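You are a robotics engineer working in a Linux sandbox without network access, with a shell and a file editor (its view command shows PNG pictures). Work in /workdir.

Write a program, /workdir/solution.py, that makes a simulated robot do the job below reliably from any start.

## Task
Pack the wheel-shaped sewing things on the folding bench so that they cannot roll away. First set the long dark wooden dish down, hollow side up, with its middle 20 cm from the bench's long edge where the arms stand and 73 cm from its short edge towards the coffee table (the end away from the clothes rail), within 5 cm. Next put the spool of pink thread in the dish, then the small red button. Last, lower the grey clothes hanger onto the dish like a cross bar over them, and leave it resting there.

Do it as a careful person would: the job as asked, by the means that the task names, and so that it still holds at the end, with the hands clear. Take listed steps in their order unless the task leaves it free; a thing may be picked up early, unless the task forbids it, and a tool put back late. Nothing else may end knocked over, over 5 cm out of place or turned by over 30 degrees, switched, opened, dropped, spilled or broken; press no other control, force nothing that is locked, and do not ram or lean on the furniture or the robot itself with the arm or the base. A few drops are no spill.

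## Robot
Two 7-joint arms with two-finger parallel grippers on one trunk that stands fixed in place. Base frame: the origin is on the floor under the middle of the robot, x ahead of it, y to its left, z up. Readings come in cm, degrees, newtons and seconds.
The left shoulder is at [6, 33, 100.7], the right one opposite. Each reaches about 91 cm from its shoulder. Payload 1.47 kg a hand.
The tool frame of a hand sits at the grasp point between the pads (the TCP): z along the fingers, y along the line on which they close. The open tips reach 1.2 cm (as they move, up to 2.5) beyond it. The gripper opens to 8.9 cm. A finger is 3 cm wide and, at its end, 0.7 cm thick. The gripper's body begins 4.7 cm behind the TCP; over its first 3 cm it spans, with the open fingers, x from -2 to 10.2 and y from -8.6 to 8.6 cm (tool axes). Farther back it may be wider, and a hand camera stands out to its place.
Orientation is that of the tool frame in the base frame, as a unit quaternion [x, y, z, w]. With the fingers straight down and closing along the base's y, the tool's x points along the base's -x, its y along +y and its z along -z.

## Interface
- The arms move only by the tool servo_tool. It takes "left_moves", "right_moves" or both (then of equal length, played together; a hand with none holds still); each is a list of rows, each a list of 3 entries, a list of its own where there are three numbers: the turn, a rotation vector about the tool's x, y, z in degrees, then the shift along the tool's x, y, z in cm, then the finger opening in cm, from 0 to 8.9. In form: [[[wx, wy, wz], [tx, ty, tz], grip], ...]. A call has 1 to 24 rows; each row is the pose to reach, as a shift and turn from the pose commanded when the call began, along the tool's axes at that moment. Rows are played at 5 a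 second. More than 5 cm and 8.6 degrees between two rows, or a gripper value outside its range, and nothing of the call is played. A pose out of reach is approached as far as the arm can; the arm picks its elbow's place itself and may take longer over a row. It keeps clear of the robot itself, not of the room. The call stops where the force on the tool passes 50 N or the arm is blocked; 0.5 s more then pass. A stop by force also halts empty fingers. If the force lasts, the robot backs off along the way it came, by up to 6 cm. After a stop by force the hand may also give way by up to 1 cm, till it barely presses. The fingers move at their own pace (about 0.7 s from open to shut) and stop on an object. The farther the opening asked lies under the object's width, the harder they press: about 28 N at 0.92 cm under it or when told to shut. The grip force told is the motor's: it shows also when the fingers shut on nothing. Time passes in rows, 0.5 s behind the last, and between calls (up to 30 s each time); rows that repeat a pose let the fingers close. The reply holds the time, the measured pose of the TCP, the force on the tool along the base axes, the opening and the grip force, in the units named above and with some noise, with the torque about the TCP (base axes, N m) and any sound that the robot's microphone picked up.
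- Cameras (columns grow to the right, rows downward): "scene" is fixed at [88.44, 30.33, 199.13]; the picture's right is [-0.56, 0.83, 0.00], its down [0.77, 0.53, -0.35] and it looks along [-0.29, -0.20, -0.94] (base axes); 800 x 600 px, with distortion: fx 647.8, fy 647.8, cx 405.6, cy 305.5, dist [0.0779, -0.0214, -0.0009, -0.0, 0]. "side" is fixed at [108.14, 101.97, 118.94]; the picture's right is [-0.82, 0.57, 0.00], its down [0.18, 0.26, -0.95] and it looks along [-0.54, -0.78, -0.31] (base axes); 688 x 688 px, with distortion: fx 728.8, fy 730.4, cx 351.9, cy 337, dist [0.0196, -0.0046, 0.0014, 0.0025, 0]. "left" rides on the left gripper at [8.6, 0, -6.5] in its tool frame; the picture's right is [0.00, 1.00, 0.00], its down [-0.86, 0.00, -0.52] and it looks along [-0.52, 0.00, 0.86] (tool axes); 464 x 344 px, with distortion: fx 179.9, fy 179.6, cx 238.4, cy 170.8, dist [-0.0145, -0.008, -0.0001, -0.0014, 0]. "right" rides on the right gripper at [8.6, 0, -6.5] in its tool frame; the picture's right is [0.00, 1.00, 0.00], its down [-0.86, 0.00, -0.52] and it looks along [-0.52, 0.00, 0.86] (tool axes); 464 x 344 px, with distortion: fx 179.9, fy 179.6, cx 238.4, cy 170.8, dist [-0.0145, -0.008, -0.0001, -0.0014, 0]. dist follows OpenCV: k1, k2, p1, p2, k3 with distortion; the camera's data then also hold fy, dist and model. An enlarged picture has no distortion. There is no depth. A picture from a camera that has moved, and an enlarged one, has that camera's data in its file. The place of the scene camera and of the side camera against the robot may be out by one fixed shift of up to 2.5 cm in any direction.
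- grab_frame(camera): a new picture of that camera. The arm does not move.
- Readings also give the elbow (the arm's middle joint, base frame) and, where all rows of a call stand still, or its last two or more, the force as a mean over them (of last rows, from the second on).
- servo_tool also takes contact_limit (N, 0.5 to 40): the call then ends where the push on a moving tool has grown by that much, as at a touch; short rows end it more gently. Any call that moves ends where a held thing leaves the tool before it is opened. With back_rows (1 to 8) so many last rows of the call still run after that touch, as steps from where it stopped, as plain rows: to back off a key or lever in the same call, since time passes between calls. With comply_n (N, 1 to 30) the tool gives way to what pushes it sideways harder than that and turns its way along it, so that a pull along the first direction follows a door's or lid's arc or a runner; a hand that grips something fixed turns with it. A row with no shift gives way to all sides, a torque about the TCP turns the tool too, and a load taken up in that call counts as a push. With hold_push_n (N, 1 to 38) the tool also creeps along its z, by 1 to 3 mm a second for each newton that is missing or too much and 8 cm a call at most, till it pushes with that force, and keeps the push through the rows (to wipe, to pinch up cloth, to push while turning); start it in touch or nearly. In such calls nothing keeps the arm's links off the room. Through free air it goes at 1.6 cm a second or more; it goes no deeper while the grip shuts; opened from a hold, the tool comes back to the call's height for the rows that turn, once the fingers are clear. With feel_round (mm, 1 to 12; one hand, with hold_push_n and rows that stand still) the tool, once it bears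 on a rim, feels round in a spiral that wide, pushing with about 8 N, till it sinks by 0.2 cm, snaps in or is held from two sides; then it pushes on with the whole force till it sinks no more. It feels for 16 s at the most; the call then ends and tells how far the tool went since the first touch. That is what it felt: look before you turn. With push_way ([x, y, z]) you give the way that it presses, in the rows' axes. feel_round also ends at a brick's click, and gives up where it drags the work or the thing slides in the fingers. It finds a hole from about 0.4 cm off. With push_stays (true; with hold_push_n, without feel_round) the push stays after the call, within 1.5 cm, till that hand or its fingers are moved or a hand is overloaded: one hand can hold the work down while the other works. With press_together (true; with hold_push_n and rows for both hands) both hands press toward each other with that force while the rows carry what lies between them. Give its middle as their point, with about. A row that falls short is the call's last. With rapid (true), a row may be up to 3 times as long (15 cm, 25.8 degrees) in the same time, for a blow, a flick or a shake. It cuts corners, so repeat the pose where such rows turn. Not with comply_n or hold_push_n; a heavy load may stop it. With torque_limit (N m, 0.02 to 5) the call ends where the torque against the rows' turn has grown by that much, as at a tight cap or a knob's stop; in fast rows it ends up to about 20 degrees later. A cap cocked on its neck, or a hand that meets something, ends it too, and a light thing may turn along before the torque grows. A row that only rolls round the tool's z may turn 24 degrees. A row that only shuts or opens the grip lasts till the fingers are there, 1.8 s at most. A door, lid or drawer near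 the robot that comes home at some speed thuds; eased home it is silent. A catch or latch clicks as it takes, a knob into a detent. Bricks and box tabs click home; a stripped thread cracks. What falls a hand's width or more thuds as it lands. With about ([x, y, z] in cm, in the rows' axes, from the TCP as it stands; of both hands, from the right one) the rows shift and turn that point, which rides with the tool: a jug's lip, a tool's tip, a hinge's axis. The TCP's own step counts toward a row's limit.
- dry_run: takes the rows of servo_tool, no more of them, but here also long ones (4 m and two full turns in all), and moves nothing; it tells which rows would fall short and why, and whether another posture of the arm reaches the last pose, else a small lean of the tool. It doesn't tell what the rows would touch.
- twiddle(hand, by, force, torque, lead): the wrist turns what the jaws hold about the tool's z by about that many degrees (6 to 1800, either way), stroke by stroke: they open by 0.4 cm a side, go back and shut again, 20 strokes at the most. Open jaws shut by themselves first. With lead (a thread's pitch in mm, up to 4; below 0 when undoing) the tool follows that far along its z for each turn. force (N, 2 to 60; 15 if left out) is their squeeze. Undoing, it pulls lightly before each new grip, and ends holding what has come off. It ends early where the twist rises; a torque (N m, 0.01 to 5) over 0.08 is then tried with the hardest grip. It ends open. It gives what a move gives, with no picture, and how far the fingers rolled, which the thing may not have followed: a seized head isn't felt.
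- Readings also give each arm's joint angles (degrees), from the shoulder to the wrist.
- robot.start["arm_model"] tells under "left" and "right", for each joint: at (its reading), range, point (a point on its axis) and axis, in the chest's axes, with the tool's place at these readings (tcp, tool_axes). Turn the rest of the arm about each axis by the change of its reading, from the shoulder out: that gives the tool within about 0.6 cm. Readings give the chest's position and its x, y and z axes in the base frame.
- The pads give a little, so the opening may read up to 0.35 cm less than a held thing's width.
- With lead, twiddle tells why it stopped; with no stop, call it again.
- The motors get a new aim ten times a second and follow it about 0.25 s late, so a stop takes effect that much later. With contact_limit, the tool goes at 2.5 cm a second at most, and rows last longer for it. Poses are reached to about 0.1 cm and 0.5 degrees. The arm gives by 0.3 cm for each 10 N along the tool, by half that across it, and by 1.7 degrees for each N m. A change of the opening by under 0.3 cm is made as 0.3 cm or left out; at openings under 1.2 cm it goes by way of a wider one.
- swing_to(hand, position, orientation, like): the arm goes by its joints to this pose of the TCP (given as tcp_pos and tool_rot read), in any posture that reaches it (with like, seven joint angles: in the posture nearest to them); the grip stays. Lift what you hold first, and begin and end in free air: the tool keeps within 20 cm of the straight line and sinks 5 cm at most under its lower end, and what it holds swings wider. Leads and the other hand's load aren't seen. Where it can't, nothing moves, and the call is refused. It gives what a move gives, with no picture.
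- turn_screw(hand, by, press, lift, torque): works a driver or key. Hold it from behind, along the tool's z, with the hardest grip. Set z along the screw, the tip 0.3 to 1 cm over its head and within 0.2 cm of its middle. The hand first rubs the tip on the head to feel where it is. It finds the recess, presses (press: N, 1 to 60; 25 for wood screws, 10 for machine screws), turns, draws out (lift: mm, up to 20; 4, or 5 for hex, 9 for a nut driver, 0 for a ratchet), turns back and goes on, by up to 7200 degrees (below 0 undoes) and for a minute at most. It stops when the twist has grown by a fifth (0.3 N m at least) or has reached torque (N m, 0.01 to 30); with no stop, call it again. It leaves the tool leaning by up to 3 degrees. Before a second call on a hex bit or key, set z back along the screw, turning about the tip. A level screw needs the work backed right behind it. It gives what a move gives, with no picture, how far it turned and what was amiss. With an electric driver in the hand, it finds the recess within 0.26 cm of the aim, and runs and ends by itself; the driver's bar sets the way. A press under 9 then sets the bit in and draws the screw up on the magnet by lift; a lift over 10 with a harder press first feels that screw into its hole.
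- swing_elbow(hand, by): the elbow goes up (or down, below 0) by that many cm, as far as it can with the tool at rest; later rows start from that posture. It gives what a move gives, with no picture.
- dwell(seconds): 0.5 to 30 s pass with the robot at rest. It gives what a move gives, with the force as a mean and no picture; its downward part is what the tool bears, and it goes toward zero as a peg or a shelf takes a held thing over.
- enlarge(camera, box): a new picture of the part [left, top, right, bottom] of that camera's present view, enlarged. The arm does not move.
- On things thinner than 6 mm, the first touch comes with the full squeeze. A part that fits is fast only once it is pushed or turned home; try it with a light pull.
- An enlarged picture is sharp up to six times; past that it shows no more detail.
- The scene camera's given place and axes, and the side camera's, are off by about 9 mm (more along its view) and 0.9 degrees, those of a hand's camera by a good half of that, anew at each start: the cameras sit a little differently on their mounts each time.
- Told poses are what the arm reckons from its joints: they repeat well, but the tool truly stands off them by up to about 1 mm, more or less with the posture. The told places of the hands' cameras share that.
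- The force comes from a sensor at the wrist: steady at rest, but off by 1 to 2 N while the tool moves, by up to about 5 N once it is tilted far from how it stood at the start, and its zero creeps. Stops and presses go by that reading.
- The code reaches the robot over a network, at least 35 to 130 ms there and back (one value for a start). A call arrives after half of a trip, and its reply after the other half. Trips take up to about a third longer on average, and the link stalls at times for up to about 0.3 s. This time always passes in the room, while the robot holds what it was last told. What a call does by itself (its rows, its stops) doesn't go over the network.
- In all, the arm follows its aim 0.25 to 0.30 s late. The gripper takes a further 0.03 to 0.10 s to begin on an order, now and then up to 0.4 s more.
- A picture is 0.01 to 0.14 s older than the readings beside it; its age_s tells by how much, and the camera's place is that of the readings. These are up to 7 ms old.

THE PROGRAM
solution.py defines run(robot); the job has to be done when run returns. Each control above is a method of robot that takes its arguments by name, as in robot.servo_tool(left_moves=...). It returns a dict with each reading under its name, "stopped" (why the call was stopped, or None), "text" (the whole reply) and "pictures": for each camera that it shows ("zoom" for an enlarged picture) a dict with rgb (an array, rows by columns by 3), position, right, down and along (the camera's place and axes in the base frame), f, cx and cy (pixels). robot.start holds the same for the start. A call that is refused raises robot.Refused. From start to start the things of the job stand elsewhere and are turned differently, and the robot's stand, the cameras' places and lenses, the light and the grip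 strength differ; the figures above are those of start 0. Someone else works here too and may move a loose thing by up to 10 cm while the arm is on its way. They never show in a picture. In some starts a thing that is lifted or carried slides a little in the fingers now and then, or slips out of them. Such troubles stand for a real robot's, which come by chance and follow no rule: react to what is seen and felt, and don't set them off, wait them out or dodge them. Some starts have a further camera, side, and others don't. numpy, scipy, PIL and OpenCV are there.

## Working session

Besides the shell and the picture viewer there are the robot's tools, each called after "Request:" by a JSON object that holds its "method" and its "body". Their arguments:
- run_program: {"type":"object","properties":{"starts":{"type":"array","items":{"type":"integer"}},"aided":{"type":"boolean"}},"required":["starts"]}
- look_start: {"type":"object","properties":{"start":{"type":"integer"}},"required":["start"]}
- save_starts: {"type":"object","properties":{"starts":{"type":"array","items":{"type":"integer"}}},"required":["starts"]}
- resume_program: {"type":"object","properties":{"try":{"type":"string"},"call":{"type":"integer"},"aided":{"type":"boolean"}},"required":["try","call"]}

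Start 0 reads:
time_s: 0.0
left_tcp_pos: [41.34, 47.57, 113.45]
left_tool_rot: [0.0, 1.0, 0.001, 0.0]
left_contact_force: [0.0, 0.0, 0.0]
left_wrist_torque: [0.0, 0.0, 0.0]
left_grip_width: 8.88
left_grip_force: 0.1
left_joint angles: [-67.6, -22.1, 34.8, 106.6, 12.3, 91.7, 145.5]
left_elbow: [6.1, 25.4, 129.49]
right_tcp_pos: [39.06, -3.18, 109.91]
right_tool_rot: [0.0, 1.0, 0.0, 0.0]
right_contact_force: [0.0, 0.0, 0.0]
right_wrist_torque: [0.0, 0.0, 0.0]
right_grip_width: 8.88
right_grip_force: 0.1
right_joint angles: [37.8, -6.2, 4.0, 102.1, 0.4, 84.1, -138.3]
right_elbow: [7.4, -31.5, 130.41]
chest position: [0.03, 0.01, 100.68]
chest axes: [[1.0, -0.0002, 0.0], [0.0002, 1.0, 0.0], [0.0, 0.0, 1.0]]
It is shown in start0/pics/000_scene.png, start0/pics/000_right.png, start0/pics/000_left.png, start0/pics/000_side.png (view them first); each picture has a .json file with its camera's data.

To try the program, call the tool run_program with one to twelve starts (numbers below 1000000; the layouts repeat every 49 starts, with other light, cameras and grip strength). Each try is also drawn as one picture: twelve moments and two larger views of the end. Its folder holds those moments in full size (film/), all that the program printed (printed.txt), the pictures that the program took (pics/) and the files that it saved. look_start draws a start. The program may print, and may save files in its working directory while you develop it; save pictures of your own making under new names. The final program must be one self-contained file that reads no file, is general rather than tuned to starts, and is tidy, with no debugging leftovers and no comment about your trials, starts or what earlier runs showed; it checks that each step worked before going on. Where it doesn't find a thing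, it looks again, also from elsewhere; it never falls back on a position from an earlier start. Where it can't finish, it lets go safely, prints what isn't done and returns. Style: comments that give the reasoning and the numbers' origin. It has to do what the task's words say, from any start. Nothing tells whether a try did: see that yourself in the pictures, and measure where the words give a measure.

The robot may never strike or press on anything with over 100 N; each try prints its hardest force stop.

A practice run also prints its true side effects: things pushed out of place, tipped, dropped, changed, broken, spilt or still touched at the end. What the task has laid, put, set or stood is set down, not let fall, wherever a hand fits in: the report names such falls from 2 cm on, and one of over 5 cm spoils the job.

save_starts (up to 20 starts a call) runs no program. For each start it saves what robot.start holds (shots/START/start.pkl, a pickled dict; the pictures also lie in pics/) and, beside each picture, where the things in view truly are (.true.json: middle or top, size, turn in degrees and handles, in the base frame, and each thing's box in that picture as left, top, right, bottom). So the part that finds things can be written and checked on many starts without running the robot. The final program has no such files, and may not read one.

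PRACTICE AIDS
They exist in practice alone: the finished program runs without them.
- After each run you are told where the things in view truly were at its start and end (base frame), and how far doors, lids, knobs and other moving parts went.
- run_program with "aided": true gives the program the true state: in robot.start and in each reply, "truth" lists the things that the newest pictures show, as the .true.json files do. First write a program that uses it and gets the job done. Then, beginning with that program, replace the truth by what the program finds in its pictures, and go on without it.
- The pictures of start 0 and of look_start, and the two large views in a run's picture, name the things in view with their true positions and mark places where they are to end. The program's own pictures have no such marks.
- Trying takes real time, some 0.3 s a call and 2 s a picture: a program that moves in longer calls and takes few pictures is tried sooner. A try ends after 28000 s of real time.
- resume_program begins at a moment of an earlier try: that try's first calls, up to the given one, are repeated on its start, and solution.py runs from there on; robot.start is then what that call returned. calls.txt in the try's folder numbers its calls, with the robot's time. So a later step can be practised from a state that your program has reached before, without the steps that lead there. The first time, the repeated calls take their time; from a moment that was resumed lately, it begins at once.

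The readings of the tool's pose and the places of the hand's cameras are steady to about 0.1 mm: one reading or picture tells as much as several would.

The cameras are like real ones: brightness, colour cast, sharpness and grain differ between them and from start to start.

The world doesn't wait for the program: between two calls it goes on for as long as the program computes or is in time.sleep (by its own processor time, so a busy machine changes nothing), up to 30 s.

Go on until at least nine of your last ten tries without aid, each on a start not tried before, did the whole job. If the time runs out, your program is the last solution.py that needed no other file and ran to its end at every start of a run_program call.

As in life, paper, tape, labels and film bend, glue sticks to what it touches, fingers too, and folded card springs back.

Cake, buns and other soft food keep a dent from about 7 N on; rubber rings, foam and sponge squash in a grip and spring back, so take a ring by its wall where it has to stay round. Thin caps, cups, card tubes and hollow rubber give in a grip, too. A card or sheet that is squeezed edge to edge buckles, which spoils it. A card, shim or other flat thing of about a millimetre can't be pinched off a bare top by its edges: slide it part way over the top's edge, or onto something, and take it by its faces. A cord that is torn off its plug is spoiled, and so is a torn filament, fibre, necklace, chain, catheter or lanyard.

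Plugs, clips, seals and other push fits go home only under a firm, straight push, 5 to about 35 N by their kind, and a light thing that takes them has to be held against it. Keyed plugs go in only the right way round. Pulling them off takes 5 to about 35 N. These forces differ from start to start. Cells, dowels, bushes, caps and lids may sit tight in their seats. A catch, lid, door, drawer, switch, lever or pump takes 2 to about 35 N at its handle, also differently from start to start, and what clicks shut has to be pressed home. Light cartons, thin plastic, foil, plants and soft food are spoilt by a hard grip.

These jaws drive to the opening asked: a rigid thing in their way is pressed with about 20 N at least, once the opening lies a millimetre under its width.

```bash
cd /workdir; ls -laR . | head -50; for f in start0/pics/*.json; do echo $f; cat $f; echo; done; nproc; free -g; python3 -V; pip list 2>/dev/null
```

```text
.:
total 16
drwxr-xr-x  4 agent agent 4096 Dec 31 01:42 .
drwxr-xr-x 22 root  root  4096 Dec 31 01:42 ..
drwxr-xr-x  2 agent agent 4096 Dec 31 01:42 pics
drwxr-xr-x  3 agent agent 4096 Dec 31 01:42 start0

./pics:
total 8
drwxr-xr-x 2 agent agent 4096 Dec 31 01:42 .
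drwxr-xr-x 4 agent agent 4096 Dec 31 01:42 ..

./start0:
total 12
drwxr-xr-x 3 agent agent 4096 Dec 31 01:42 .
drwxr-xr-x 4 agent agent 4096 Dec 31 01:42 ..
drwxr-xr-x 2 agent agent 4096 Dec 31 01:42 pics

./start0/pics:
total 1628
drwxr-xr-x 2 agent agent   4096 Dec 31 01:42 .
drwxr-xr-x 3 agent agent   4096 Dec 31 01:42 ..
-rw-r--r-- 1 agent agent    270 Jan  1  1970 000_left.json
-rw-r--r-- 1 agent agent 192432 Jan  1  1970 000_left.png
-rw-r--r-- 1 agent agent    274 Jan  1  1970 000_right.json
-rw-r--r-- 1 agent agent 228415 Jan  1  1970 000_right.png
-rw-r--r-- 1 agent agent    273 Jan  1  1970 000_scene.json
-rw-r--r-- 1 agent agent 589698 Jan  1  1970 000_scene.png
-rw-r--r-- 1 agent agent    276 Jan  1  1970 000_side.json
-rw-r--r-- 1 agent agent 629809 Jan  1  1970 000_side.png
start0/pics/000_left.json
{"position": [32.67, 47.66, 119.89], "right": [0.0024, 1.0, 0.0018], "down": [0.8554, -0.003, 0.518], "along": [0.518, 0.0003, -0.8554], "f": 179.9, "cx": 238.4, "cy": 170.8, "fy": 179.6, "dist": [-0.0145, -0.008, -0.0001, -0.0014, 0], "model": "radial", "age_s": 0.051}
start0/pics/000_right.json
{"position": [30.35, -3.26, 116.44], "right": [0.0025, 1.0, 0.0009], "down": [0.8552, -0.0026, 0.5183], "along": [0.5183, -0.0005, -0.8552], "f": 179.9, "cx": 238.4, "cy": 170.8, "fy": 179.6, "dist": [-0.0145, -0.008, -0.0001, -0.0014, 0], "model": "radial", "age_s": 0.032}
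start0/pics/000_scene.json
{"position": [88.44, 30.33, 199.13], "right": [-0.5627, 0.8267, 0.0], "down": [0.7745, 0.5272, -0.3497], "along": [-0.2891, -0.1968, -0.9369], "f": 647.8, "cx": 405.6, "cy": 305.5, "fy": 647.8, "dist": [0.0779, -0.0214, -0.0009, -0.0, 0], "model": "radial", "age_s": 0.077}
start0/pics/000_side.json
{"position": [108.14, 101.97, 118.94], "right": [-0.8244, 0.5661, 0.0], "down": [0.1775, 0.2585, -0.9496], "along": [-0.5375, -0.7828, -0.3136], "f": 728.8, "cx": 351.9, "cy": 337.0, "fy": 730.4, "dist": [0.0196, -0.0046, 0.0014, 0.0025, 0], "model": "radial", "age_s": 0.091}
2
               total        used        free      shared  buff/cache   available
Mem:               3           0           3           0           0           3
Swap:              0           0           0
Python 3.13.15
```

View /workdir/start0/pics/000_scene.png

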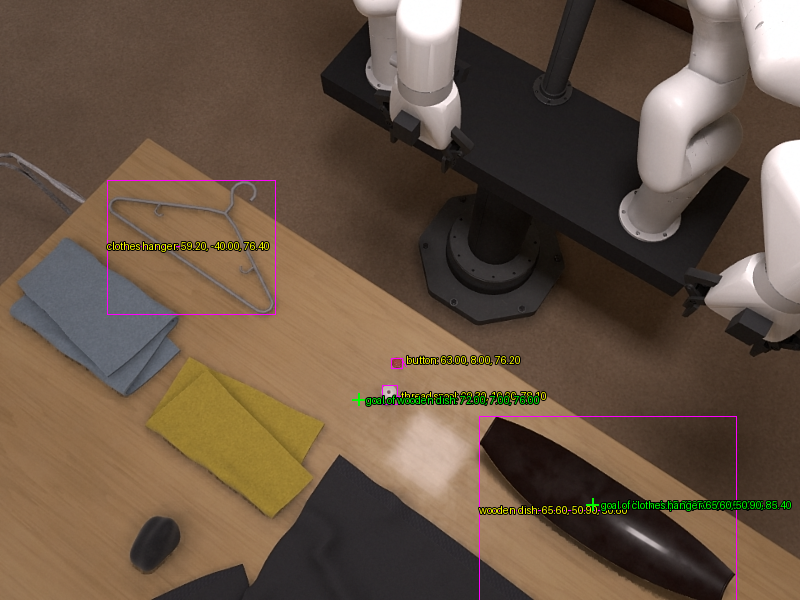

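View /workdir/start0/pics/000_side.png

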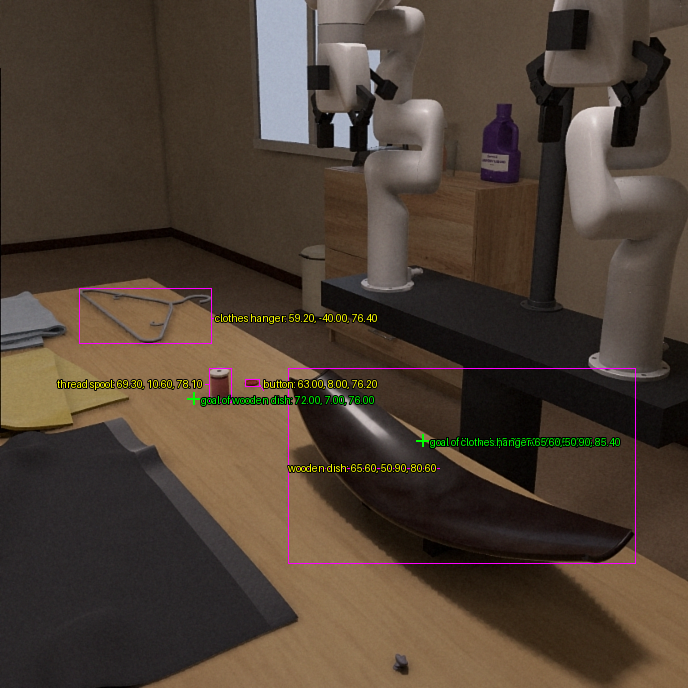

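View /workdir/start0/pics/000_left.png

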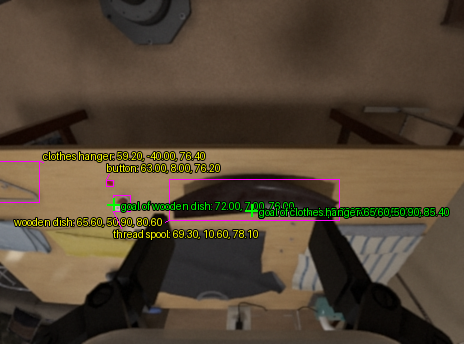

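View /workdir/start0/pics/000_right.png

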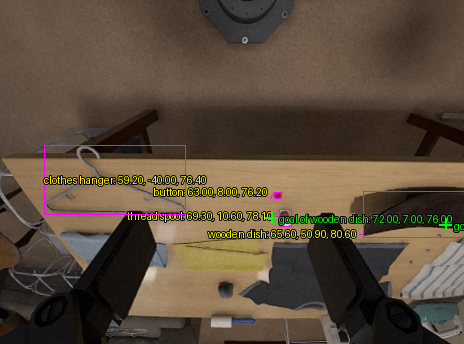

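Request:
{"method": "save_starts", "body": {"starts": [0,1,2,3,4,5,6,7,8,9,10,11,12,13,14,15,16,17,18,19]}}

```text
shots/0: start.pkl, pics/000_scene.true.json, pics/000_right.true.json, pics/000_left.true.json, pics/000_side.true.json
shots/1: start.pkl, pics/000_scene.true.json, pics/000_right.true.json, pics/000_left.true.json, pics/000_side.true.json
shots/2: start.pkl, pics/000_scene.true.json, pics/000_right.true.json, pics/000_left.true.json, pics/000_side.true.json
shots/3: start.pkl, pics/000_scene.true.json, pics/000_right.true.json, pics/000_left.true.json, pics/000_side.true.json
shots/4: start.pkl, pics/000_scene.true.json, pics/000_right.true.json, pics/000_left.true.json, pics/000_side.true.json
shots/5: start.pkl, pics/000_scene.true.json, pics/000_right.true.json, pics/000_left.true.json, pics/000_side.true.json
shots/6: start.pkl, pics/000_scene.true.json, pics/000_right.true.json, pics/000_left.true.json, pics/000_side.true.json
shots/7: start.pkl, pics/000_scene.true.json, pics/000_right.true.json, pics/000_left.true.json, pics/000_side.true.json
shots/8: start.pkl, pics/000_scene.true.json, pics/000_right.true.json, pics/000_left.true.json, pics/000_side.true.json
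shots/9: start.pkl, pics/000_scene.true.json, pics/000_right.true.json, pics/000_left.true.json, pics/000_side.true.json
shots/10: start.pkl, pics/000_scene.true.json, pics/000_right.true.json, pics/000_left.true.json, pics/000_side.true.json
shots/11: start.pkl, pics/000_scene.true.json, pics/000_right.true.json, pics/000_left.true.json, pics/000_side.true.json
shots/12: start.pkl, pics/000_scene.true.json, pics/000_right.true.json, pics/000_left.true.json, pics/000_side.true.json
shots/13: start.pkl, pics/000_scene.true.json, pics/000_right.true.json, pics/000_left.true.json, pics/000_side.true.json
shots/14: start.pkl, pics/000_scene.true.json, pics/000_right.true.json, pics/000_left.true.json, pics/000_side.true.json
shots/15: start.pkl, pics/000_scene.true.json, pics/000_right.true.json, pics/000_left.true.json, pics/000_side.true.json
shots/16: start.pkl, pics/000_scene.true.json, pics/000_right.true.json, pics/000_left.true.json, pics/000_side.true.json
shots/17: start.pkl, pics/000_scene.true.json, pics/000_right.true.json, pics/000_left.true.json, pics/000_side.true.json
shots/18: start.pkl, pics/000_scene.true.json, pics/000_right.true.json, pics/000_left.true.json, pics/000_side.true.json
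shots/19: start.pkl, pics/000_scene.true.json, pics/000_right.true.json, pics/000_left.true.json, pics/000_side.true.json
```

```bash
cd /workdir; ls -R shots/0; cat shots/0/pics/000_scene.true.json; echo; cat shots/0/pics/000_left.true.json; python3 -c "
import pickle
d=pickle.load(open('shots/0/start.pkl','rb'))
for k,v in d.items():
    if k=='pictures':
        for c,p in v.items(): print(c,{a:(b if a!='rgb' else b.shape) for a,b in p.items()})
    else: print(k,repr(v))
import numpy, scipy, cv2, PIL
print(numpy.__version__, scipy.__version__, cv2.__version__, PIL.__version__)
"; python3 -c "import matplotlib"; python3 -c "import sklearn"; python3 -c "import torch"; which gcc
```

```text
shots/0:
pics
start.pkl

shots/0/pics:
000_left.json
000_left.png
000_left.true.json
000_right.json
000_right.png
000_right.true.json
000_scene.json
000_scene.png
000_scene.true.json
000_side.json
000_side.png
000_side.true.json
{"time_s": 0.0, "things": [{"name": "wooden dish", "centre": [65.6, 50.9, 80.6], "size": [43.0, 12.4, 9.3], "yaw": -90.0, "tilt": 0, "foot_top_z": [76.0, 85.3], "box": [479, 416, 736, 607]}, {"name": "front of the bench", "top": [65.0, 0.0, 76.0], "size": [20.0, 20.0], "yaw": -90.0}, {"name": "thread spool", "centre": [69.3, 10.6, 78.1], "size": [2.8, 2.8, 4.3], "yaw": 26.0, "tilt": 0, "foot_top_z": [76.0, 80.3], "box": [382, 385, 397, 404]}, {"name": "button", "centre": [63.0, 8.0, 76.2], "size": [2.2, 2.1, 0.4], "yaw": 135.0, "tilt": 0, "foot_top_z": [76.0, 76.4], "box": [391, 358, 402, 368]}, {"name": "clothes hanger", "centre": [59.2, -40.0, 76.4], "size": [43.0, 0.7, 22.2], "yaw": -90.0, "tilt": 90, "foot_top_z": [76.0, 76.7], "box": [107, 180, 275, 314]}]}
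{"time_s": 0.0, "things": [{"name": "wooden dish", "centre": [65.6, 50.9, 80.6], "size": [43.0, 12.4, 9.3], "yaw": -90.0, "tilt": 0, "foot_top_z": [76.0, 85.3], "box": [169, 179, 339, 220]}, {"name": "front of the bench", "top": [65.0, 0.0, 76.0], "size": [20.0, 20.0], "yaw": -90.0}, {"name": "thread spool", "centre": [69.3, 10.6, 78.1], "size": [2.8, 2.8, 4.3], "yaw": 26.0, "tilt": 0, "foot_top_z": [76.0, 80.3], "box": [113, 195, 130, 211]}, {"name": "button", "centre": [63.0, 8.0, 76.2], "size": [2.2, 2.1, 0.4], "yaw": 135.0, "tilt": 0, "foot_top_z": [76.0, 76.4], "box": [106, 180, 113, 186]}, {"name": "clothes hanger", "centre": [59.2, -40.0, 76.4], "size": [43.0, 0.7, 22.2], "yaw": -90.0, "tilt": 90, "foot_top_z": [76.0, 76.7], "box": [-37, 161, 39, 202]}]}stopped None
text 'time_s: 0.0\nleft_tcp_pos: [41.34, 47.57, 113.45]\nleft_tool_rot: [0.0, 1.0, 0.001, 0.0]\nleft_contact_force: [0.0, 0.0, 0.0]\nleft_wrist_torque: [0.0, 0.0, 0.0]\nleft_grip_width: 8.88\nleft_grip_force: 0.1\nleft_joint angles: [-67.6, -22.1, 34.8, 106.6, 12.3, 91.7, 145.5]\nleft_elbow: [6.1, 25.4, 129.49]\nright_tcp_pos: [39.06, -3.18, 109.91]\nright_tool_rot: [0.0, 1.0, 0.0, 0.0]\nright_contact_force: [0.0, 0.0, 0.0]\nright_wrist_torque: [0.0, 0.0, 0.0]\nright_grip_width: 8.88\nright_grip_force: 0.1\nright_joint angles: [37.8, -6.2, 4.0, 102.1, 0.4, 84.1, -138.3]\nright_elbow: [7.4, -31.5, 130.41]\nchest position: [0.03, 0.01, 100.68]\nchest axes: [[1.0, -0.0002, 0.0], [0.0002, 1.0, 0.0], [0.0, 0.0, 1.0]]'
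time_s 0.0
left_tcp_pos [41.34, 47.57, 113.45]
left_tool_rot [0.0, 1.0, 0.001, 0.0]
left_contact_force [0.0, 0.0, 0.0]
left_wrist_torque [0.0, 0.0, 0.0]
left_grip_width 8.88
left_grip_force 0.1
left_joint angles [-67.6, -22.1, 34.8, 106.6, 12.3, 91.7, 145.5]
left_elbow [6.1, 25.4, 129.49]
right_tcp_pos [39.06, -3.18, 109.91]
right_tool_rot [0.0, 1.0, 0.0, 0.0]
right_contact_force [0.0, 0.0, 0.0]
right_wrist_torque [0.0, 0.0, 0.0]
right_grip_width 8.88
right_grip_force 0.1
right_joint angles [37.8, -6.2, 4.0, 102.1, 0.4, 84.1, -138.3]
right_elbow [7.4, -31.5, 130.41]
chest position [0.03, 0.01, 100.68]
chest axes [[1.0, -0.0002, 0.0], [0.0002, 1.0, 0.0], [0.0, 0.0, 1.0]]
scene {'position': array([ 88.44,  30.33, 199.13]), 'right': array([-0.5627,  0.8267,  0.    ]), 'down': array([ 0.7745,  0.5272, -0.3497]), 'along': array([-0.2891, -0.1968, -0.9369]), 'f': 647.8, 'cx': 405.6, 'cy': 305.5, 'fy': 647.8, 'dist': array([ 0.0779, -0.0214, -0.0009, -0.    ,  0.    ]), 'model': 'radial', 'age_s': 0.077, 'rgb': (600, 800, 3)}
right {'position': array([ 30.35,  -3.26, 116.44]), 'right': array([2.5e-03, 1.0e+00, 9.0e-04]), 'down': array([ 0.8552, -0.0026,  0.5183]), 'along': array([ 5.183e-01, -5.000e-04, -8.552e-01]), 'f': 179.9, 'cx': 238.4, 'cy': 170.8, 'fy': 179.6, 'dist': array([-0.0145, -0.008 , -0.0001, -0.0014,  0.    ]), 'model': 'radial', 'age_s': 0.032, 'rgb': (344, 464, 3)}
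left {'position': array([ 32.67,  47.66, 119.89]), 'right': array([0.0024, 1.    , 0.0018]), 'down': array([ 0.8554, -0.003 ,  0.518 ]), 'along': array([ 5.180e-01,  3.000e-04, -8.554e-01]), 'f': 179.9, 'cx': 238.4, 'cy': 170.8, 'fy': 179.6, 'dist': array([-0.0145, -0.008 , -0.0001, -0.0014,  0.    ]), 'model': 'radial', 'age_s': 0.051, 'rgb': (344, 464, 3)}
side {'position': array([108.14, 101.97, 118.94]), 'right': array([-0.8244,  0.5661,  0.    ]), 'down': array([ 0.1775,  0.2585, -0.9496]), 'along': array([-0.5375, -0.7828, -0.3136]), 'f': 728.8, 'cx': 351.9, 'cy': 337.0, 'fy': 730.4, 'dist': array([ 0.0196, -0.0046,  0.0014,  0.0025,  0.    ]), 'model': 'radial', 'age_s': 0.091, 'rgb': (688, 688, 3)}
arm_model {'left': {'at': [-67.64, -22.09, 34.79, 106.6, 12.34, 91.74, 145.49], 'range': [[-175.0, 175.0], [-116.0, 118.0], [-175.0, 175.0], [-3.0, 181.0], [-175.0, 175.0], [-95.0, 178.0], [-175.0, 175.0]], 'point': [[6.0, 33.0, 0.0], [6.0, 33.0, 0.0], [1.81, 22.81, 27.15], [6.1, 25.36, 28.77], [35.07, 43.24, 37.41], [35.07, 43.24, 37.41], [41.33, 47.55, 27.71]], 'axis': [[0.0, 0.0, -1.0], [-0.9248, 0.3804, 0.0], [0.1431, 0.3478, -0.9266], [-0.5583, 0.8014, 0.2146], [-0.824, -0.5657, -0.0313], [-0.566, 0.8244, 0.001], [-0.0001, -0.0013, 1.0]], 'slides': [False, False, False, False, False, False, False], 'tcp': [41.34, 47.57, 12.73], 'tool_axes': [[-1.0, 0.0006, -0.0001], [0.0006, 1.0, 0.0013], [0.0001, 0.0013, -1.0]]}, 'right': {'at': [37.82, -6.24, 3.95, 102.13, 0.42, 84.07, -138.26], 'range': [[-175.0, 175.0], [-116.0, 118.0], [-175.0, 175.0], [-3.0, 181.0], [-175.0, 175.0], [-95.0, 178.0], [-175.0, 175.0]], 'point': [[6.0, -33.0, 0.0], [6.0, -33.0, 0.0], [3.48, -34.95, 29.13], [7.37, -31.48, 29.7], [33.37, -8.24, 33.88], [33.37, -8.24, 33.88], [39.04, -3.18, 24.18]],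 'axis': [[0.0, 0.0, 1.0], [-0.6132, 0.7899, 0.0], [-0.0859, -0.0667, 0.9941], [-0.6659, 0.746, -0.0075], [0.7426, 0.6618, -0.1029], [-0.6653, 0.7466, -0.0001], [0.0004, 0.0001, -1.0]], 'slides': [False, False, False, False, False, False, False], 'tcp': [39.05, -3.18, 9.2], 'tool_axes': [[-1.0, 0.0006, -0.0004], [0.0006, 1.0, 0.0001], [0.0004, 0.0001, -1.0]]}}
2.3.5 1.16.1 4.12.0 12.3.0Traceback (most recent call last):
  File "<string>", line 1, in <module>
    import matplotlib
ModuleNotFoundError: No module named 'matplotlib'
Traceback (most recent call last):
  File "<string>", line 1, in <module>
    import sklearn
ModuleNotFoundError: No module named 'sklearn'
Traceback (most recent call last):
  File "<string>", line 1, in <module>
    import torch
ModuleNotFoundError: No module named 'torch'
which: no gcc in (/usr/local/sbin:/usr/local/bin:/usr/sbin:/usr/bin:/sbin:/bin)
```

Request:
{"method": "save_starts", "body": {"starts": [20,21,22,23,24,25,26,27,28,29,30,31,32,33,34,35]}}

```text
shots/20: start.pkl, pics/000_scene.true.json, pics/000_right.true.json, pics/000_left.true.json, pics/000_side.true.json
shots/21: start.pkl, pics/000_scene.true.json, pics/000_right.true.json, pics/000_left.true.json, pics/000_side.true.json
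shots/22: start.pkl, pics/000_scene.true.json, pics/000_right.true.json, pics/000_left.true.json, pics/000_side.true.json
shots/23: start.pkl, pics/000_scene.true.json, pics/000_right.true.json, pics/000_left.true.json, pics/000_side.true.json
shots/24: start.pkl, pics/000_scene.true.json, pics/000_right.true.json, pics/000_left.true.json, pics/000_side.true.json
shots/25: start.pkl, pics/000_scene.true.json, pics/000_right.true.json, pics/000_left.true.json, pics/000_side.true.json
shots/26: start.pkl, pics/000_scene.true.json, pics/000_right.true.json, pics/000_left.true.json, pics/000_side.true.json
shots/27: start.pkl, pics/000_scene.true.json, pics/000_right.true.json, pics/000_left.true.json, pics/000_side.true.json
shots/28: start.pkl, pics/000_scene.true.json, pics/000_right.true.json, pics/000_left.true.json, pics/000_side.true.json
shots/29: start.pkl, pics/000_scene.true.json, pics/000_right.true.json, pics/000_left.true.json, pics/000_side.true.json
shots/30: start.pkl, pics/000_scene.true.json, pics/000_right.true.json, pics/000_left.true.json, pics/000_side.true.json
shots/31: start.pkl, pics/000_scene.true.json, pics/000_right.true.json, pics/000_left.true.json, pics/000_side.true.json
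shots/32: start.pkl, pics/000_scene.true.json, pics/000_right.true.json, pics/000_left.true.json, pics/000_side.true.json
shots/33: start.pkl, pics/000_scene.true.json, pics/000_right.true.json, pics/000_left.true.json, pics/000_side.true.json
shots/34: start.pkl, pics/000_scene.true.json, pics/000_right.true.json, pics/000_left.true.json, pics/000_side.true.json
shots/35: start.pkl, pics/000_scene.true.json, pics/000_right.true.json, pics/000_left.true.json, pics/000_side.true.json
```

```bash
cd /workdir; mkdir -p dev; cat > dev/summ.py <<'E'
import json,glob,pickle,numpy as np
for s in range(36):
    T={}
    for f in glob.glob(f'shots/{s}/pics/*.true.json'):
        for t in json.load(open(f))['things']: T[t['name']]=t
    d=pickle.load(open(f'shots/{s}/start.pkl','rb'))
    o=f'{s:2d} '
    for n in ['wooden dish','thread spool','button','clothes hanger']:
        t=T.get(n)
        o+= f"{n[-5:]} {t['centre']} y{t['yaw']:.0f} t{t['tilt']} | " if t else n+' none | '
    b=T.get('front of the bench')
    print(o, b['top'],b['yaw'], set(T)-{'wooden dish','thread spool','button','clothes hanger','front of the bench'})
print()
for s in range(36):
    T={}
    for f in glob.glob(f'shots/{s}/pics/*.true.json'):
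        for t in json.load(open(f))['things']: T[t['name']]=t
    d=pickle.load(open(f'shots/{s}/start.pkl','rb'))
    print(s,[T[n]['size'] for n in ['wooden dish','thread spool','button','clothes hanger']],d['chest position'],d['left_tcp_pos'],d['right_tcp_pos'],d['pictures']['scene']['position'],round(d['pictures']['scene']['f']),round(d['pictures']['left']['f']),d['pictures']['left']['rgb'].shape[:2],d['pictures']['scene']['rgb'].shape[:2])
E
python3 dev/summ.py
cat > dev/mont.py <<'E'
import sys,cv2,numpy as np
def mont(files,out,cols,w):
    ims=[]
    for f in files:
        im=cv2.imread(f) if isinstance(f,str) else f
        h=int(w*0.75)
        s=min(w/im.shape[1],h/im.shape[0]); im=cv2.resize(im,None,fx=s,fy=s,interpolation=cv2.INTER_AREA if s<1 else cv2.INTER_CUBIC)
        c=np.zeros((h,w,3),np.uint8); c[:im.shape[0],:im.shape[1]]=im[:h,:w]
        if isinstance(f,str): cv2.putText(c,f[-32:],(3,14),0,0.45,(0,255,255),1)
        ims.append(c)
    while len(ims)%cols: ims.append(ims[0]*0)
    cv2.imwrite(out,np.vstack([np.hstack(ims[i:i+cols]) for i in range(0,len(ims),cols)]))
if __name__=='__main__':
    mont(sys.argv[4:],sys.argv[1],int(sys.argv[2]),int(sys.argv[3]))
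E
python3 dev/mont.py dev/m1.png 4 480 $(for i in $(seq 0 11); do echo shots/$i/pics/000_scene.png; done)
python3 dev/mont.py dev/m2.png 4 480 $(for i in $(seq 12 23); do echo shots/$i/pics/000_scene.png; done)
```

```text
 0  dish [65.6, 50.9, 80.6] y-90 t0 | spool [69.3, 10.6, 78.1] y26 t0 | utton [63.0, 8.0, 76.2] y135 t0 | anger [59.2, -40.0, 76.4] y-90 t90 |  [65.0, 0.0, 76.0] -90.0 set()
 1  dish [56.6, 35.8, 80.6] y-111 t0 | spool [57.1, 9.7, 78.1] y44 t0 | utton [57.1, 2.9, 76.2] y-138 t0 | anger [54.2, -35.0, 76.4] y-90 t90 |  [60.0, 5.0, 76.0] -90.0 set()
 2  dish [56.0, 42.8, 80.6] y-106 t0 | spool [57.4, -4.2, 78.1] y-44 t0 | utton [50.6, 5.9, 76.2] y-32 t0 | anger [54.2, -45.0, 76.4] y-90 t90 |  [60.0, -5.0, 76.0] -90.0 set()
 3  dish [63.5, 36.2, 80.6] y-97 t0 | spool [53.0, 5.1, 78.1] y121 t0 | utton [66.3, 4.3, 76.2] y173 t0 | anger [54.2, -35.0, 76.4] y-90 t90 |  [60.0, 5.0, 76.0] -90.0 set()
 4  dish [62.3, 22.8, 80.6] y95 t0 | spool [69.8, -2.8, 78.1] y62 t0 | utton [64.7, -5.1, 76.2] y-167 t0 | anger [59.2, -40.0, 76.4] y-90 t90 |  [65.0, 0.0, 76.0] -90.0 set()
 5  dish [66.9, 28.9, 80.6] y106 t0 | spool [60.9, 3.1, 78.1] y-160 t0 | utton [55.2, 2.6, 76.2] y-8 t0 | anger [59.2, -40.0, 76.4] y-90 t90 |  [65.0, 0.0, 76.0] -90.0 set()
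 6  dish [67.2, 53.9, 80.6] y95 t0 | spool [65.6, 7.6, 78.1] y-129 t0 | utton [62.0, 2.4, 76.2] y87 t0 | anger [59.2, -40.0, 76.4] y-90 t90 |  [65.0, 0.0, 76.0] -90.0 set()
 7  dish [75.0, 24.3, 80.6] y-90 t0 | spool [78.6, -5.9, 78.1] y134 t0 | utton [60.0, -1.9, 76.2] y-52 t0 | anger [64.2, -35.0, 76.4] y-90 t90 |  [70.0, 5.0, 76.0] -90.0 set()
 8  dish [60.3, 36.4, 80.6] y104 t0 | spool [67.2, -5.5, 78.1] y-101 t0 | utton [49.4, 10.0, 76.2] y16 t0 | anger [54.2, -40.0, 76.4] y-90 t90 |  [60.0, 0.0, 76.0] -90.0 set()
 9  dish [66.7, 30.1, 80.6] y-99 t0 | spool [59.8, -8.4, 78.1] y137 t0 | utton [53.0, 19.9, 76.2] y-90 t0 | anger [54.2, -45.0, 76.4] y-90 t90 |  [60.0, -5.0, 76.0] -90.0 set()
10  dish [69.9, 45.3, 80.6] y85 t0 | spool [64.6, 5.3, 78.1] y-139 t0 | utton [58.0, 22.1, 76.2] y-90 t0 | anger [59.2, -45.0, 76.4] y-90 t90 |  [65.0, -5.0, 76.0] -90.0 set()
11  dish [59.0, 41.2, 80.6] y73 t0 | spool [57.3, -7.4, 78.1] y-92 t0 | utton [71.0, -1.1, 76.2] y-120 t0 | anger [54.2, -45.0, 76.4] y-90 t90 |  [60.0, -5.0, 76.0] -90.0 set()
12  dish [61.3, 44.7, 80.6] y-94 t0 | spool [70.4, -2.9, 78.1] y-90 t0 | utton [72.4, 6.9, 76.2] y-84 t0 | anger [59.2, -40.0, 76.4] y-90 t90 |  [65.0, 0.0, 76.0] -90.0 set()
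13  dish [75.0, 37.8, 80.6] y-90 t0 | spool [60.8, -3.6, 78.1] y145 t0 | utton [74.3, 0.1, 76.2] y66 t0 | anger [64.2, -40.0, 76.4] y-90 t90 |  [70.0, 0.0, 76.0] -90.0 set()
14  dish [70.2, 28.8, 80.6] y-81 t0 | spool [66.4, -5.5, 78.1] y-40 t0 | utton [57.4, 4.6, 76.2] y-97 t0 | anger [59.2, -40.0, 76.4] y-90 t90 |  [65.0, 0.0, 76.0] -90.0 set()
15  dish [61.6, 37.8, 80.6] y-80 t0 | spool [61.4, -9.4, 78.1] y76 t0 | utton [51.6, -5.1, 76.2] y12 t0 | anger [54.2, -40.0, 76.4] y-90 t90 |  [60.0, 0.0, 76.0] -90.0 set()
16  dish [69.1, 37.0, 80.6] y-89 t0 | spool [62.6, 10.7, 78.1] y-140 t0 | utton [53.0, 26.3, 76.2] y-90 t0 | anger [54.2, -40.0, 76.4] y-90 t90 |  [60.0, 0.0, 76.0] -90.0 set()
17  dish [63.8, 50.4, 80.6] y-78 t0 | spool [63.5, 5.3, 78.1] y-43 t0 | utton [58.0, 20.2, 76.2] y-90 t0 | anger [59.2, -45.0, 76.4] y-90 t90 |  [65.0, -5.0, 76.0] -90.0 set()
18  dish [60.3, 31.2, 80.6] y119 t0 | spool [51.0, 3.4, 78.1] y91 t0 | utton [52.5, 6.6, 76.2] y86 t0 | anger [54.2, -40.0, 76.4] y-90 t90 |  [60.0, 0.0, 76.0] -90.0 set()
19  dish [67.5, 40.3, 80.6] y-94 t0 | spool [57.4, 2.6, 78.1] y-118 t0 | utton [74.7, 9.3, 76.2] y-6 t0 | anger [59.2, -35.0, 76.4] y-90 t90 |  [65.0, 5.0, 76.0] -90.0 set()
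20  dish [69.4, 25.7, 80.6] y-86 t0 | spool [74.4, -10.3, 78.1] y137 t0 | utton [60.9, -1.8, 76.2] y115 t0 | anger [59.2, -40.0, 76.4] y-90 t90 |  [65.0, 0.0, 76.0] -90.0 set()
21  dish [70.0, 14.1, 80.6] y-90 t0 | spool [65.4, -10.6, 78.1] y-54 t0 | utton [59.6, 6.9, 76.2] y-140 t0 | anger [59.2, -40.0, 76.4] y-90 t90 |  [65.0, 0.0, 76.0] -90.0 set()
22  dish [62.9, 29.4, 80.6] y-86 t0 | spool [67.9, -2.0, 78.1] y-85 t0 | utton [57.7, 3.9, 76.2] y73 t0 | anger [59.2, -40.0, 76.4] y-90 t90 |  [65.0, 0.0, 76.0] -90.0 set()
23  dish [69.8, 54.3, 80.6] y88 t0 | spool [57.0, -3.5, 78.1] y-146 t0 | utton [58.0, 23.0, 76.2] y-90 t0 | anger [59.2, -40.0, 76.4] y-90 t90 |  [65.0, 0.0, 76.0] -90.0 set()
24  dish [68.9, 20.4, 80.6] y114 t0 | spool [59.7, -11.3, 78.1] y174 t0 | utton [76.6, -9.9, 76.2] y-166 t0 | anger [64.2, -45.0, 76.4] y-90 t90 |  [70.0, -5.0, 76.0] -90.0 set()
25  dish [69.1, 40.7, 80.6] y-81 t0 | spool [55.0, -10.3, 78.1] y-35 t0 | utton [61.0, 2.5, 76.2] y122 t0 | anger [59.2, -40.0, 76.4] y-90 t90 |  [65.0, 0.0, 76.0] -90.0 set()
26  dish [60.3, 29.5, 80.6] y-92 t0 | spool [66.5, -5.5, 78.1] y-31 t0 | utton [73.1, -5.9, 76.2] y152 t0 | anger [59.2, -35.0, 76.4] y-90 t90 |  [65.0, 5.0, 76.0] -90.0 set()
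27  dish [75.8, 28.8, 80.6] y-89 t0 | spool [74.6, -2.3, 78.1] y-105 t0 | utton [65.9, 2.9, 76.2] y170 t0 | anger [64.2, -40.0, 76.4] y-90 t90 |  [70.0, 0.0, 76.0] -90.0 set()
28  dish [66.8, 37.9, 80.6] y98 t0 | spool [63.2, 8.9, 78.1] y159 t0 | utton [53.0, 30.4, 76.2] y-90 t0 | anger [54.2, -35.0, 76.4] y-90 t90 |  [60.0, 5.0, 76.0] -90.0 set()
29  dish [65.0, 43.6, 80.6] y91 t0 | spool [80.8, 3.5, 78.1] y115 t0 | utton [72.5, 7.7, 76.2] y-31 t0 | anger [64.2, -40.0, 76.4] y-90 t90 |  [70.0, 0.0, 76.0] -90.0 set()
30  dish [71.8, 30.3, 80.6] y-96 t0 | spool [55.2, -6.2, 78.1] y-86 t0 | utton [65.3, -2.8, 76.2] y-146 t0 | anger [59.2, -45.0, 76.4] y-90 t90 |  [65.0, -5.0, 76.0] -90.0 set()
31  dish [62.8, 20.3, 80.6] y-96 t0 | spool [60.3, -5.0, 78.1] y87 t0 | utton [56.2, -7.0, 76.2] y-41 t0 | anger [59.2, -40.0, 76.4] y-90 t90 |  [65.0, 0.0, 76.0] -90.0 set()
32  dish [70.5, 43.5, 80.6] y-72 t0 | spool [78.1, -1.9, 78.1] y-6 t0 | utton [65.2, 4.9, 76.2] y65 t0 | anger [64.2, -40.0, 76.4] y-90 t90 |  [70.0, 0.0, 76.0] -90.0 set()
33  dish [75.9, 32.1, 80.6] y-95 t0 | spool [74.4, -6.4, 78.1] y29 t0 | utton [76.6, -1.7, 76.2] y-46 t0 | anger [64.2, -45.0, 76.4] y-90 t90 |  [70.0, -5.0, 76.0] -90.0 set()
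34  dish [69.8, 28.5, 80.6] y73 t0 | spool [55.1, -0.4, 78.1] y159 t0 | utton [64.1, -1.5, 76.2] y95 t0 | anger [59.2, -45.0, 76.4] y-90 t90 |  [65.0, -5.0, 76.0] -90.0 set()
35  dish [68.1, 28.3, 80.6] y-88 t0 | spool [54.9, -12.9, 78.1] y-60 t0 | utton [59.1, -6.6, 76.2] y15 t0 | anger [54.2, -45.0, 76.4] y-90 t90 |  [60.0, -5.0, 76.0] -90.0 set()

0 [[43.0, 12.4, 9.3], [2.8, 2.8, 4.3], [2.2, 2.1, 0.4], [43.0, 0.7, 22.2]] [0.03, 0.01, 100.68] [41.34, 47.57, 113.45] [39.06, -3.18, 109.91] [ 88.44  30.33 199.13] 648 180 (344, 464) (600, 800)
1 [[43.0, 12.4, 9.3], [2.8, 2.8, 4.3], [2.2, 2.1, 0.4], [43.0, 0.7, 22.2]] [0.01, 0.01, 100.71] [33.1, 32.29, 115.49] [39.12, -1.12, 114.4] [ 71.8   14.28 195.99] 661 180 (344, 464) (600, 800)
2 [[43.0, 12.4, 9.3], [2.8, 2.8, 4.3], [2.2, 2.1, 0.4], [43.0, 0.7, 22.2]] [-0.0, -0.0, 100.68] [35.0, 30.34, 115.6] [46.26, 0.37, 110.79] [ 72.01   3.06 205.05] 596 180 (344, 464) (600, 800)
3 [[43.0, 12.4, 9.3], [2.8, 2.8, 4.3], [2.2, 2.1, 0.4], [43.0, 0.7, 22.2]] [-0.01, -0.02, 100.72] [26.32, 67.57, 116.3] [45.65, -7.37, 114.06] [103.51 -89.34 111.99] 718 180 (344, 464) (600, 800)
4 [[43.0, 12.4, 9.3], [2.8, 2.8, 4.3], [2.2, 2.1, 0.4], [43.0, 0.7, 22.2]] [0.01, -0.0, 100.7] [31.67, 63.76, 110.79] [37.0, -12.94, 114.16] [ 57.08  -6.19 204.11] 728 180 (344, 464) (600, 800)
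5 [[43.0, 12.4, 9.3], [2.8, 2.8, 4.3], [2.2, 2.1, 0.4], [43.0, 0.7, 22.2]] [-0.01, -0.02, 100.7] [38.36, 25.95, 112.19] [45.99, -5.27, 110.68] [ 95.17  62.46 159.32] 647 180 (344, 464) (600, 800)
6 [[43.0, 12.4, 9.3], [2.8, 2.8, 4.3], [2.2, 2.1, 0.4], [43.0, 0.7, 22.2]] [-0.01, -0.01, 100.69] [22.79, 69.36, 109.67] [39.14, 1.19, 114.83] [  19.87 -101.55  122.03] 804 180 (344, 464) (600, 800)
7 [[43.0, 12.4, 9.3], [2.8, 2.8, 4.3], [2.2, 2.1, 0.4], [43.0, 0.7, 22.2]] [0.01, 0.01, 100.69] [32.26, 22.18, 114.06] [37.86, -9.96, 114.88] [ 35.71  15.11 189.74] 753 180 (344, 464) (600, 800)
8 [[43.0, 12.4, 9.3], [2.8, 2.8, 4.3], [2.2, 2.1, 0.4], [43.0, 0.7, 22.2]] [0.01, 0.0, 100.71] [36.34, 28.66, 112.99] [31.87, -3.28, 113.64] [ 57.06  -3.15 200.75] 668 180 (344, 464) (600, 800)
9 [[43.0, 12.4, 9.3], [2.8, 2.8, 4.3], [2.2, 2.1, 0.4], [43.0, 0.7, 22.2]] [-0.0, -0.01, 100.69] [29.17, 65.67, 114.45] [38.34, -8.12, 107.32] [ 85.45  14.49 203.07] 521 180 (344, 464) (600, 800)
10 [[43.0, 12.4, 9.3], [2.8, 2.8, 4.3], [2.2, 2.1, 0.4], [43.0, 0.7, 22.2]] [0.01, 0.01, 100.7] [37.96, 35.95, 111.15] [31.99, -2.42, 114.79] [ 95.67 101.6  122.29] 758 180 (344, 464) (600, 800)
11 [[43.0, 12.4, 9.3], [2.8, 2.8, 4.3], [2.2, 2.1, 0.4], [43.0, 0.7, 22.2]] [-0.0, 0.0, 100.71] [26.81, 67.23, 107.76] [38.17, -8.69, 106.89] [150.97 -32.79 196.21] 802 180 (344, 464) (600, 800)
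12 [[43.0, 12.4, 9.3], [2.8, 2.8, 4.3], [2.2, 2.1, 0.4], [43.0, 0.7, 22.2]] [0.0, -0.0, 100.69] [35.27, 35.19, 112.7] [31.7, -4.46, 114.2] [113.37  91.76 117.98] 718 180 (344, 464) (600, 800)
13 [[43.0, 12.4, 9.3], [2.8, 2.8, 4.3], [2.2, 2.1, 0.4], [43.0, 0.7, 22.2]] [-0.01, -0.01, 100.7] [28.37, 66.22, 116.38] [39.08, -2.89, 106.89] [ 43.91   1.47 208.89] 680 180 (344, 464) (600, 800)
14 [[43.0, 12.4, 9.3], [2.8, 2.8, 4.3], [2.2, 2.1, 0.4], [43.0, 0.7, 22.2]] [0.01, -0.0, 100.69] [36.15, 28.92, 115.26] [38.1, -9.0, 107.92] [118.27  33.62 166.87] 662 180 (344, 464) (600, 800)
15 [[43.0, 12.4, 9.3], [2.8, 2.8, 4.3], [2.2, 2.1, 0.4], [43.0, 0.7, 22.2]] [0.02, -0.01, 100.7] [35.62, 29.53, 109.38] [31.93, -2.73, 116.36] [ 37.69   7.83 202.28] 686 180 (344, 464) (600, 800)
16 [[43.0, 12.4, 9.3], [2.8, 2.8, 4.3], [2.2, 2.1, 0.4], [43.0, 0.7, 22.2]] [-0.01, -0.0, 100.71] [35.12, 30.16, 110.83] [46.23, -2.54, 112.98] [ 62.25  99.95 120.81] 780 180 (344, 464) (600, 800)
17 [[43.0, 12.4, 9.3], [2.8, 2.8, 4.3], [2.2, 2.1, 0.4], [43.0, 0.7, 22.2]] [0.01, 0.01, 100.7] [22.86, 69.33, 106.69] [46.18, -3.01, 112.72] [ 87.06 110.11 118.94] 662 180 (344, 464) (600, 800)
18 [[43.0, 12.4, 9.3], [2.8, 2.8, 4.3], [2.2, 2.1, 0.4], [43.0, 0.7, 22.2]] [0.0, -0.0, 100.7] [37.79, 26.71, 108.03] [38.35, -8.02, 114.89] [112.32 -41.74 169.6 ] 689 180 (344, 464) (600, 800)
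19 [[43.0, 12.4, 9.3], [2.8, 2.8, 4.3], [2.2, 2.1, 0.4], [43.0, 0.7, 22.2]] [-0.01, 0.02, 100.69] [38.01, 26.43, 113.92] [46.26, -1.26, 112.01] [ 82.06  -9.99 195.79] 680 180 (344, 464) (600, 800)
20 [[43.0, 12.4, 9.3], [2.8, 2.8, 4.3], [2.2, 2.1, 0.4], [43.0, 0.7, 22.2]] [0.0, -0.01, 100.7] [40.78, 21.9, 108.96] [38.26, -8.41, 112.96] [ 44.27  32.68 223.17] 697 180 (344, 464) (600, 800)
21 [[43.0, 12.4, 9.3], [2.8, 2.8, 4.3], [2.2, 2.1, 0.4], [43.0, 0.7, 22.2]] [-0.02, 0.0, 100.69] [33.45, 20.48, 115.34] [37.81, -10.18, 116.62] [ 72.41  10.48 187.53] 587 180 (344, 464) (600, 800)
22 [[43.0, 12.4, 9.3], [2.8, 2.8, 4.3], [2.2, 2.1, 0.4], [43.0, 0.7, 22.2]] [0.0, 0.0, 100.69] [38.12, 26.19, 112.24] [48.82, -8.71, 106.72] [ 67.87 -12.27 195.43] 662 180 (344, 464) (600, 800)
23 [[43.0, 12.4, 9.3], [2.8, 2.8, 4.3], [2.2, 2.1, 0.4], [43.0, 0.7, 22.2]] [0.01, -0.0, 100.72] [36.38, 45.45, 112.52] [39.03, -3.25, 108.42] [ 71.69 114.77 127.82] 687 180 (344, 464) (600, 800)
24 [[43.0, 12.4, 9.3], [2.8, 2.8, 4.3], [2.2, 2.1, 0.4], [43.0, 0.7, 22.2]] [-0.01, -0.01, 100.7] [35.07, 17.47, 113.38] [41.95, -19.54, 108.83] [ 52.89 -22.46 194.83] 679 180 (344, 464) (600, 800)
25 [[43.0, 12.4, 9.3], [2.8, 2.8, 4.3], [2.2, 2.1, 0.4], [43.0, 0.7, 22.2]] [0.02, 0.0, 100.69] [38.6, 25.48, 113.03] [38.83, -5.05, 111.77] [ 80.77  10.16 198.65] 620 180 (344, 464) (600, 800)
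26 [[43.0, 12.4, 9.3], [2.8, 2.8, 4.3], [2.2, 2.1, 0.4], [43.0, 0.7, 22.2]] [0.01, 0.01, 100.72] [39.71, 23.61, 109.86] [38.6, -6.9, 111.15] [ 41.79 -16.62 226.81] 804 180 (344, 464) (600, 800)
27 [[43.0, 12.4, 9.3], [2.8, 2.8, 4.3], [2.2, 2.1, 0.4], [43.0, 0.7, 22.2]] [0.0, -0.01, 100.69] [37.86, 26.59, 111.19] [37.36, -11.72, 113.37] [ 94.08   4.42 190.27] 641 180 (344, 464) (600, 800)
28 [[43.0, 12.4, 9.3], [2.8, 2.8, 4.3], [2.2, 2.1, 0.4], [43.0, 0.7, 22.2]] [0.0, 0.0, 100.67] [36.71, 28.26, 112.98] [49.66, -1.12, 106.84] [ -4.86 124.25 124.4 ] 804 180 (344, 464) (600, 800)
29 [[43.0, 12.4, 9.3], [2.8, 2.8, 4.3], [2.2, 2.1, 0.4], [43.0, 0.7, 22.2]] [-0.0, 0.01, 100.7] [25.81, 67.87, 115.25] [38.46, -7.33, 106.36] [128.25  11.87 182.6 ] 556 180 (344, 464) (600, 800)
30 [[43.0, 12.4, 9.3], [2.8, 2.8, 4.3], [2.2, 2.1, 0.4], [43.0, 0.7, 22.2]] [-0.01, 0.0, 100.71] [37.76, 26.82, 109.21] [38.4, -7.72, 111.98] [ 45.26  -0.66 198.25] 651 180 (344, 464) (600, 800)
31 [[43.0, 12.4, 9.3], [2.8, 2.8, 4.3], [2.2, 2.1, 0.4], [43.0, 0.7, 22.2]] [-0.01, -0.01, 100.7] [39.65, 23.88, 115.41] [37.66, -11.07, 112.86] [ 54.77 -23.79 193.79] 513 180 (344, 464) (600, 800)
32 [[43.0, 12.4, 9.3], [2.8, 2.8, 4.3], [2.2, 2.1, 0.4], [43.0, 0.7, 22.2]] [0.01, 0.01, 100.71] [34.04, 31.39, 115.11] [38.26, -8.32, 109.4] [ 41.18  -3.3  203.79] 622 180 (344, 464) (600, 800)
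33 [[43.0, 12.4, 9.3], [2.8, 2.8, 4.3], [2.2, 2.1, 0.4], [43.0, 0.7, 22.2]] [-0.0, 0.01, 100.71] [37.9, 26.68, 106.53] [37.06, -12.59, 115.77] [ 95.06  14.59 194.09] 690 180 (344, 464) (600, 800)
34 [[43.0, 12.4, 9.3], [2.8, 2.8, 4.3], [2.2, 2.1, 0.4], [43.0, 0.7, 22.2]] [-0.0, -0.01, 100.71] [37.12, 27.67, 113.1] [38.28, -8.25, 111.82] [ 98.47  57.04 164.23] 634 180 (344, 464) (600, 800)
35 [[43.0, 12.4, 9.3], [2.8, 2.8, 4.3], [2.2, 2.1, 0.4], [43.0, 0.7, 22.2]] [-0.01, -0.01, 100.69] [31.35, 64.0, 107.79] [38.0, -9.28, 116.99] [ 63.49  -3.04 206.67] 706 180 (344, 464) (600, 800)
```

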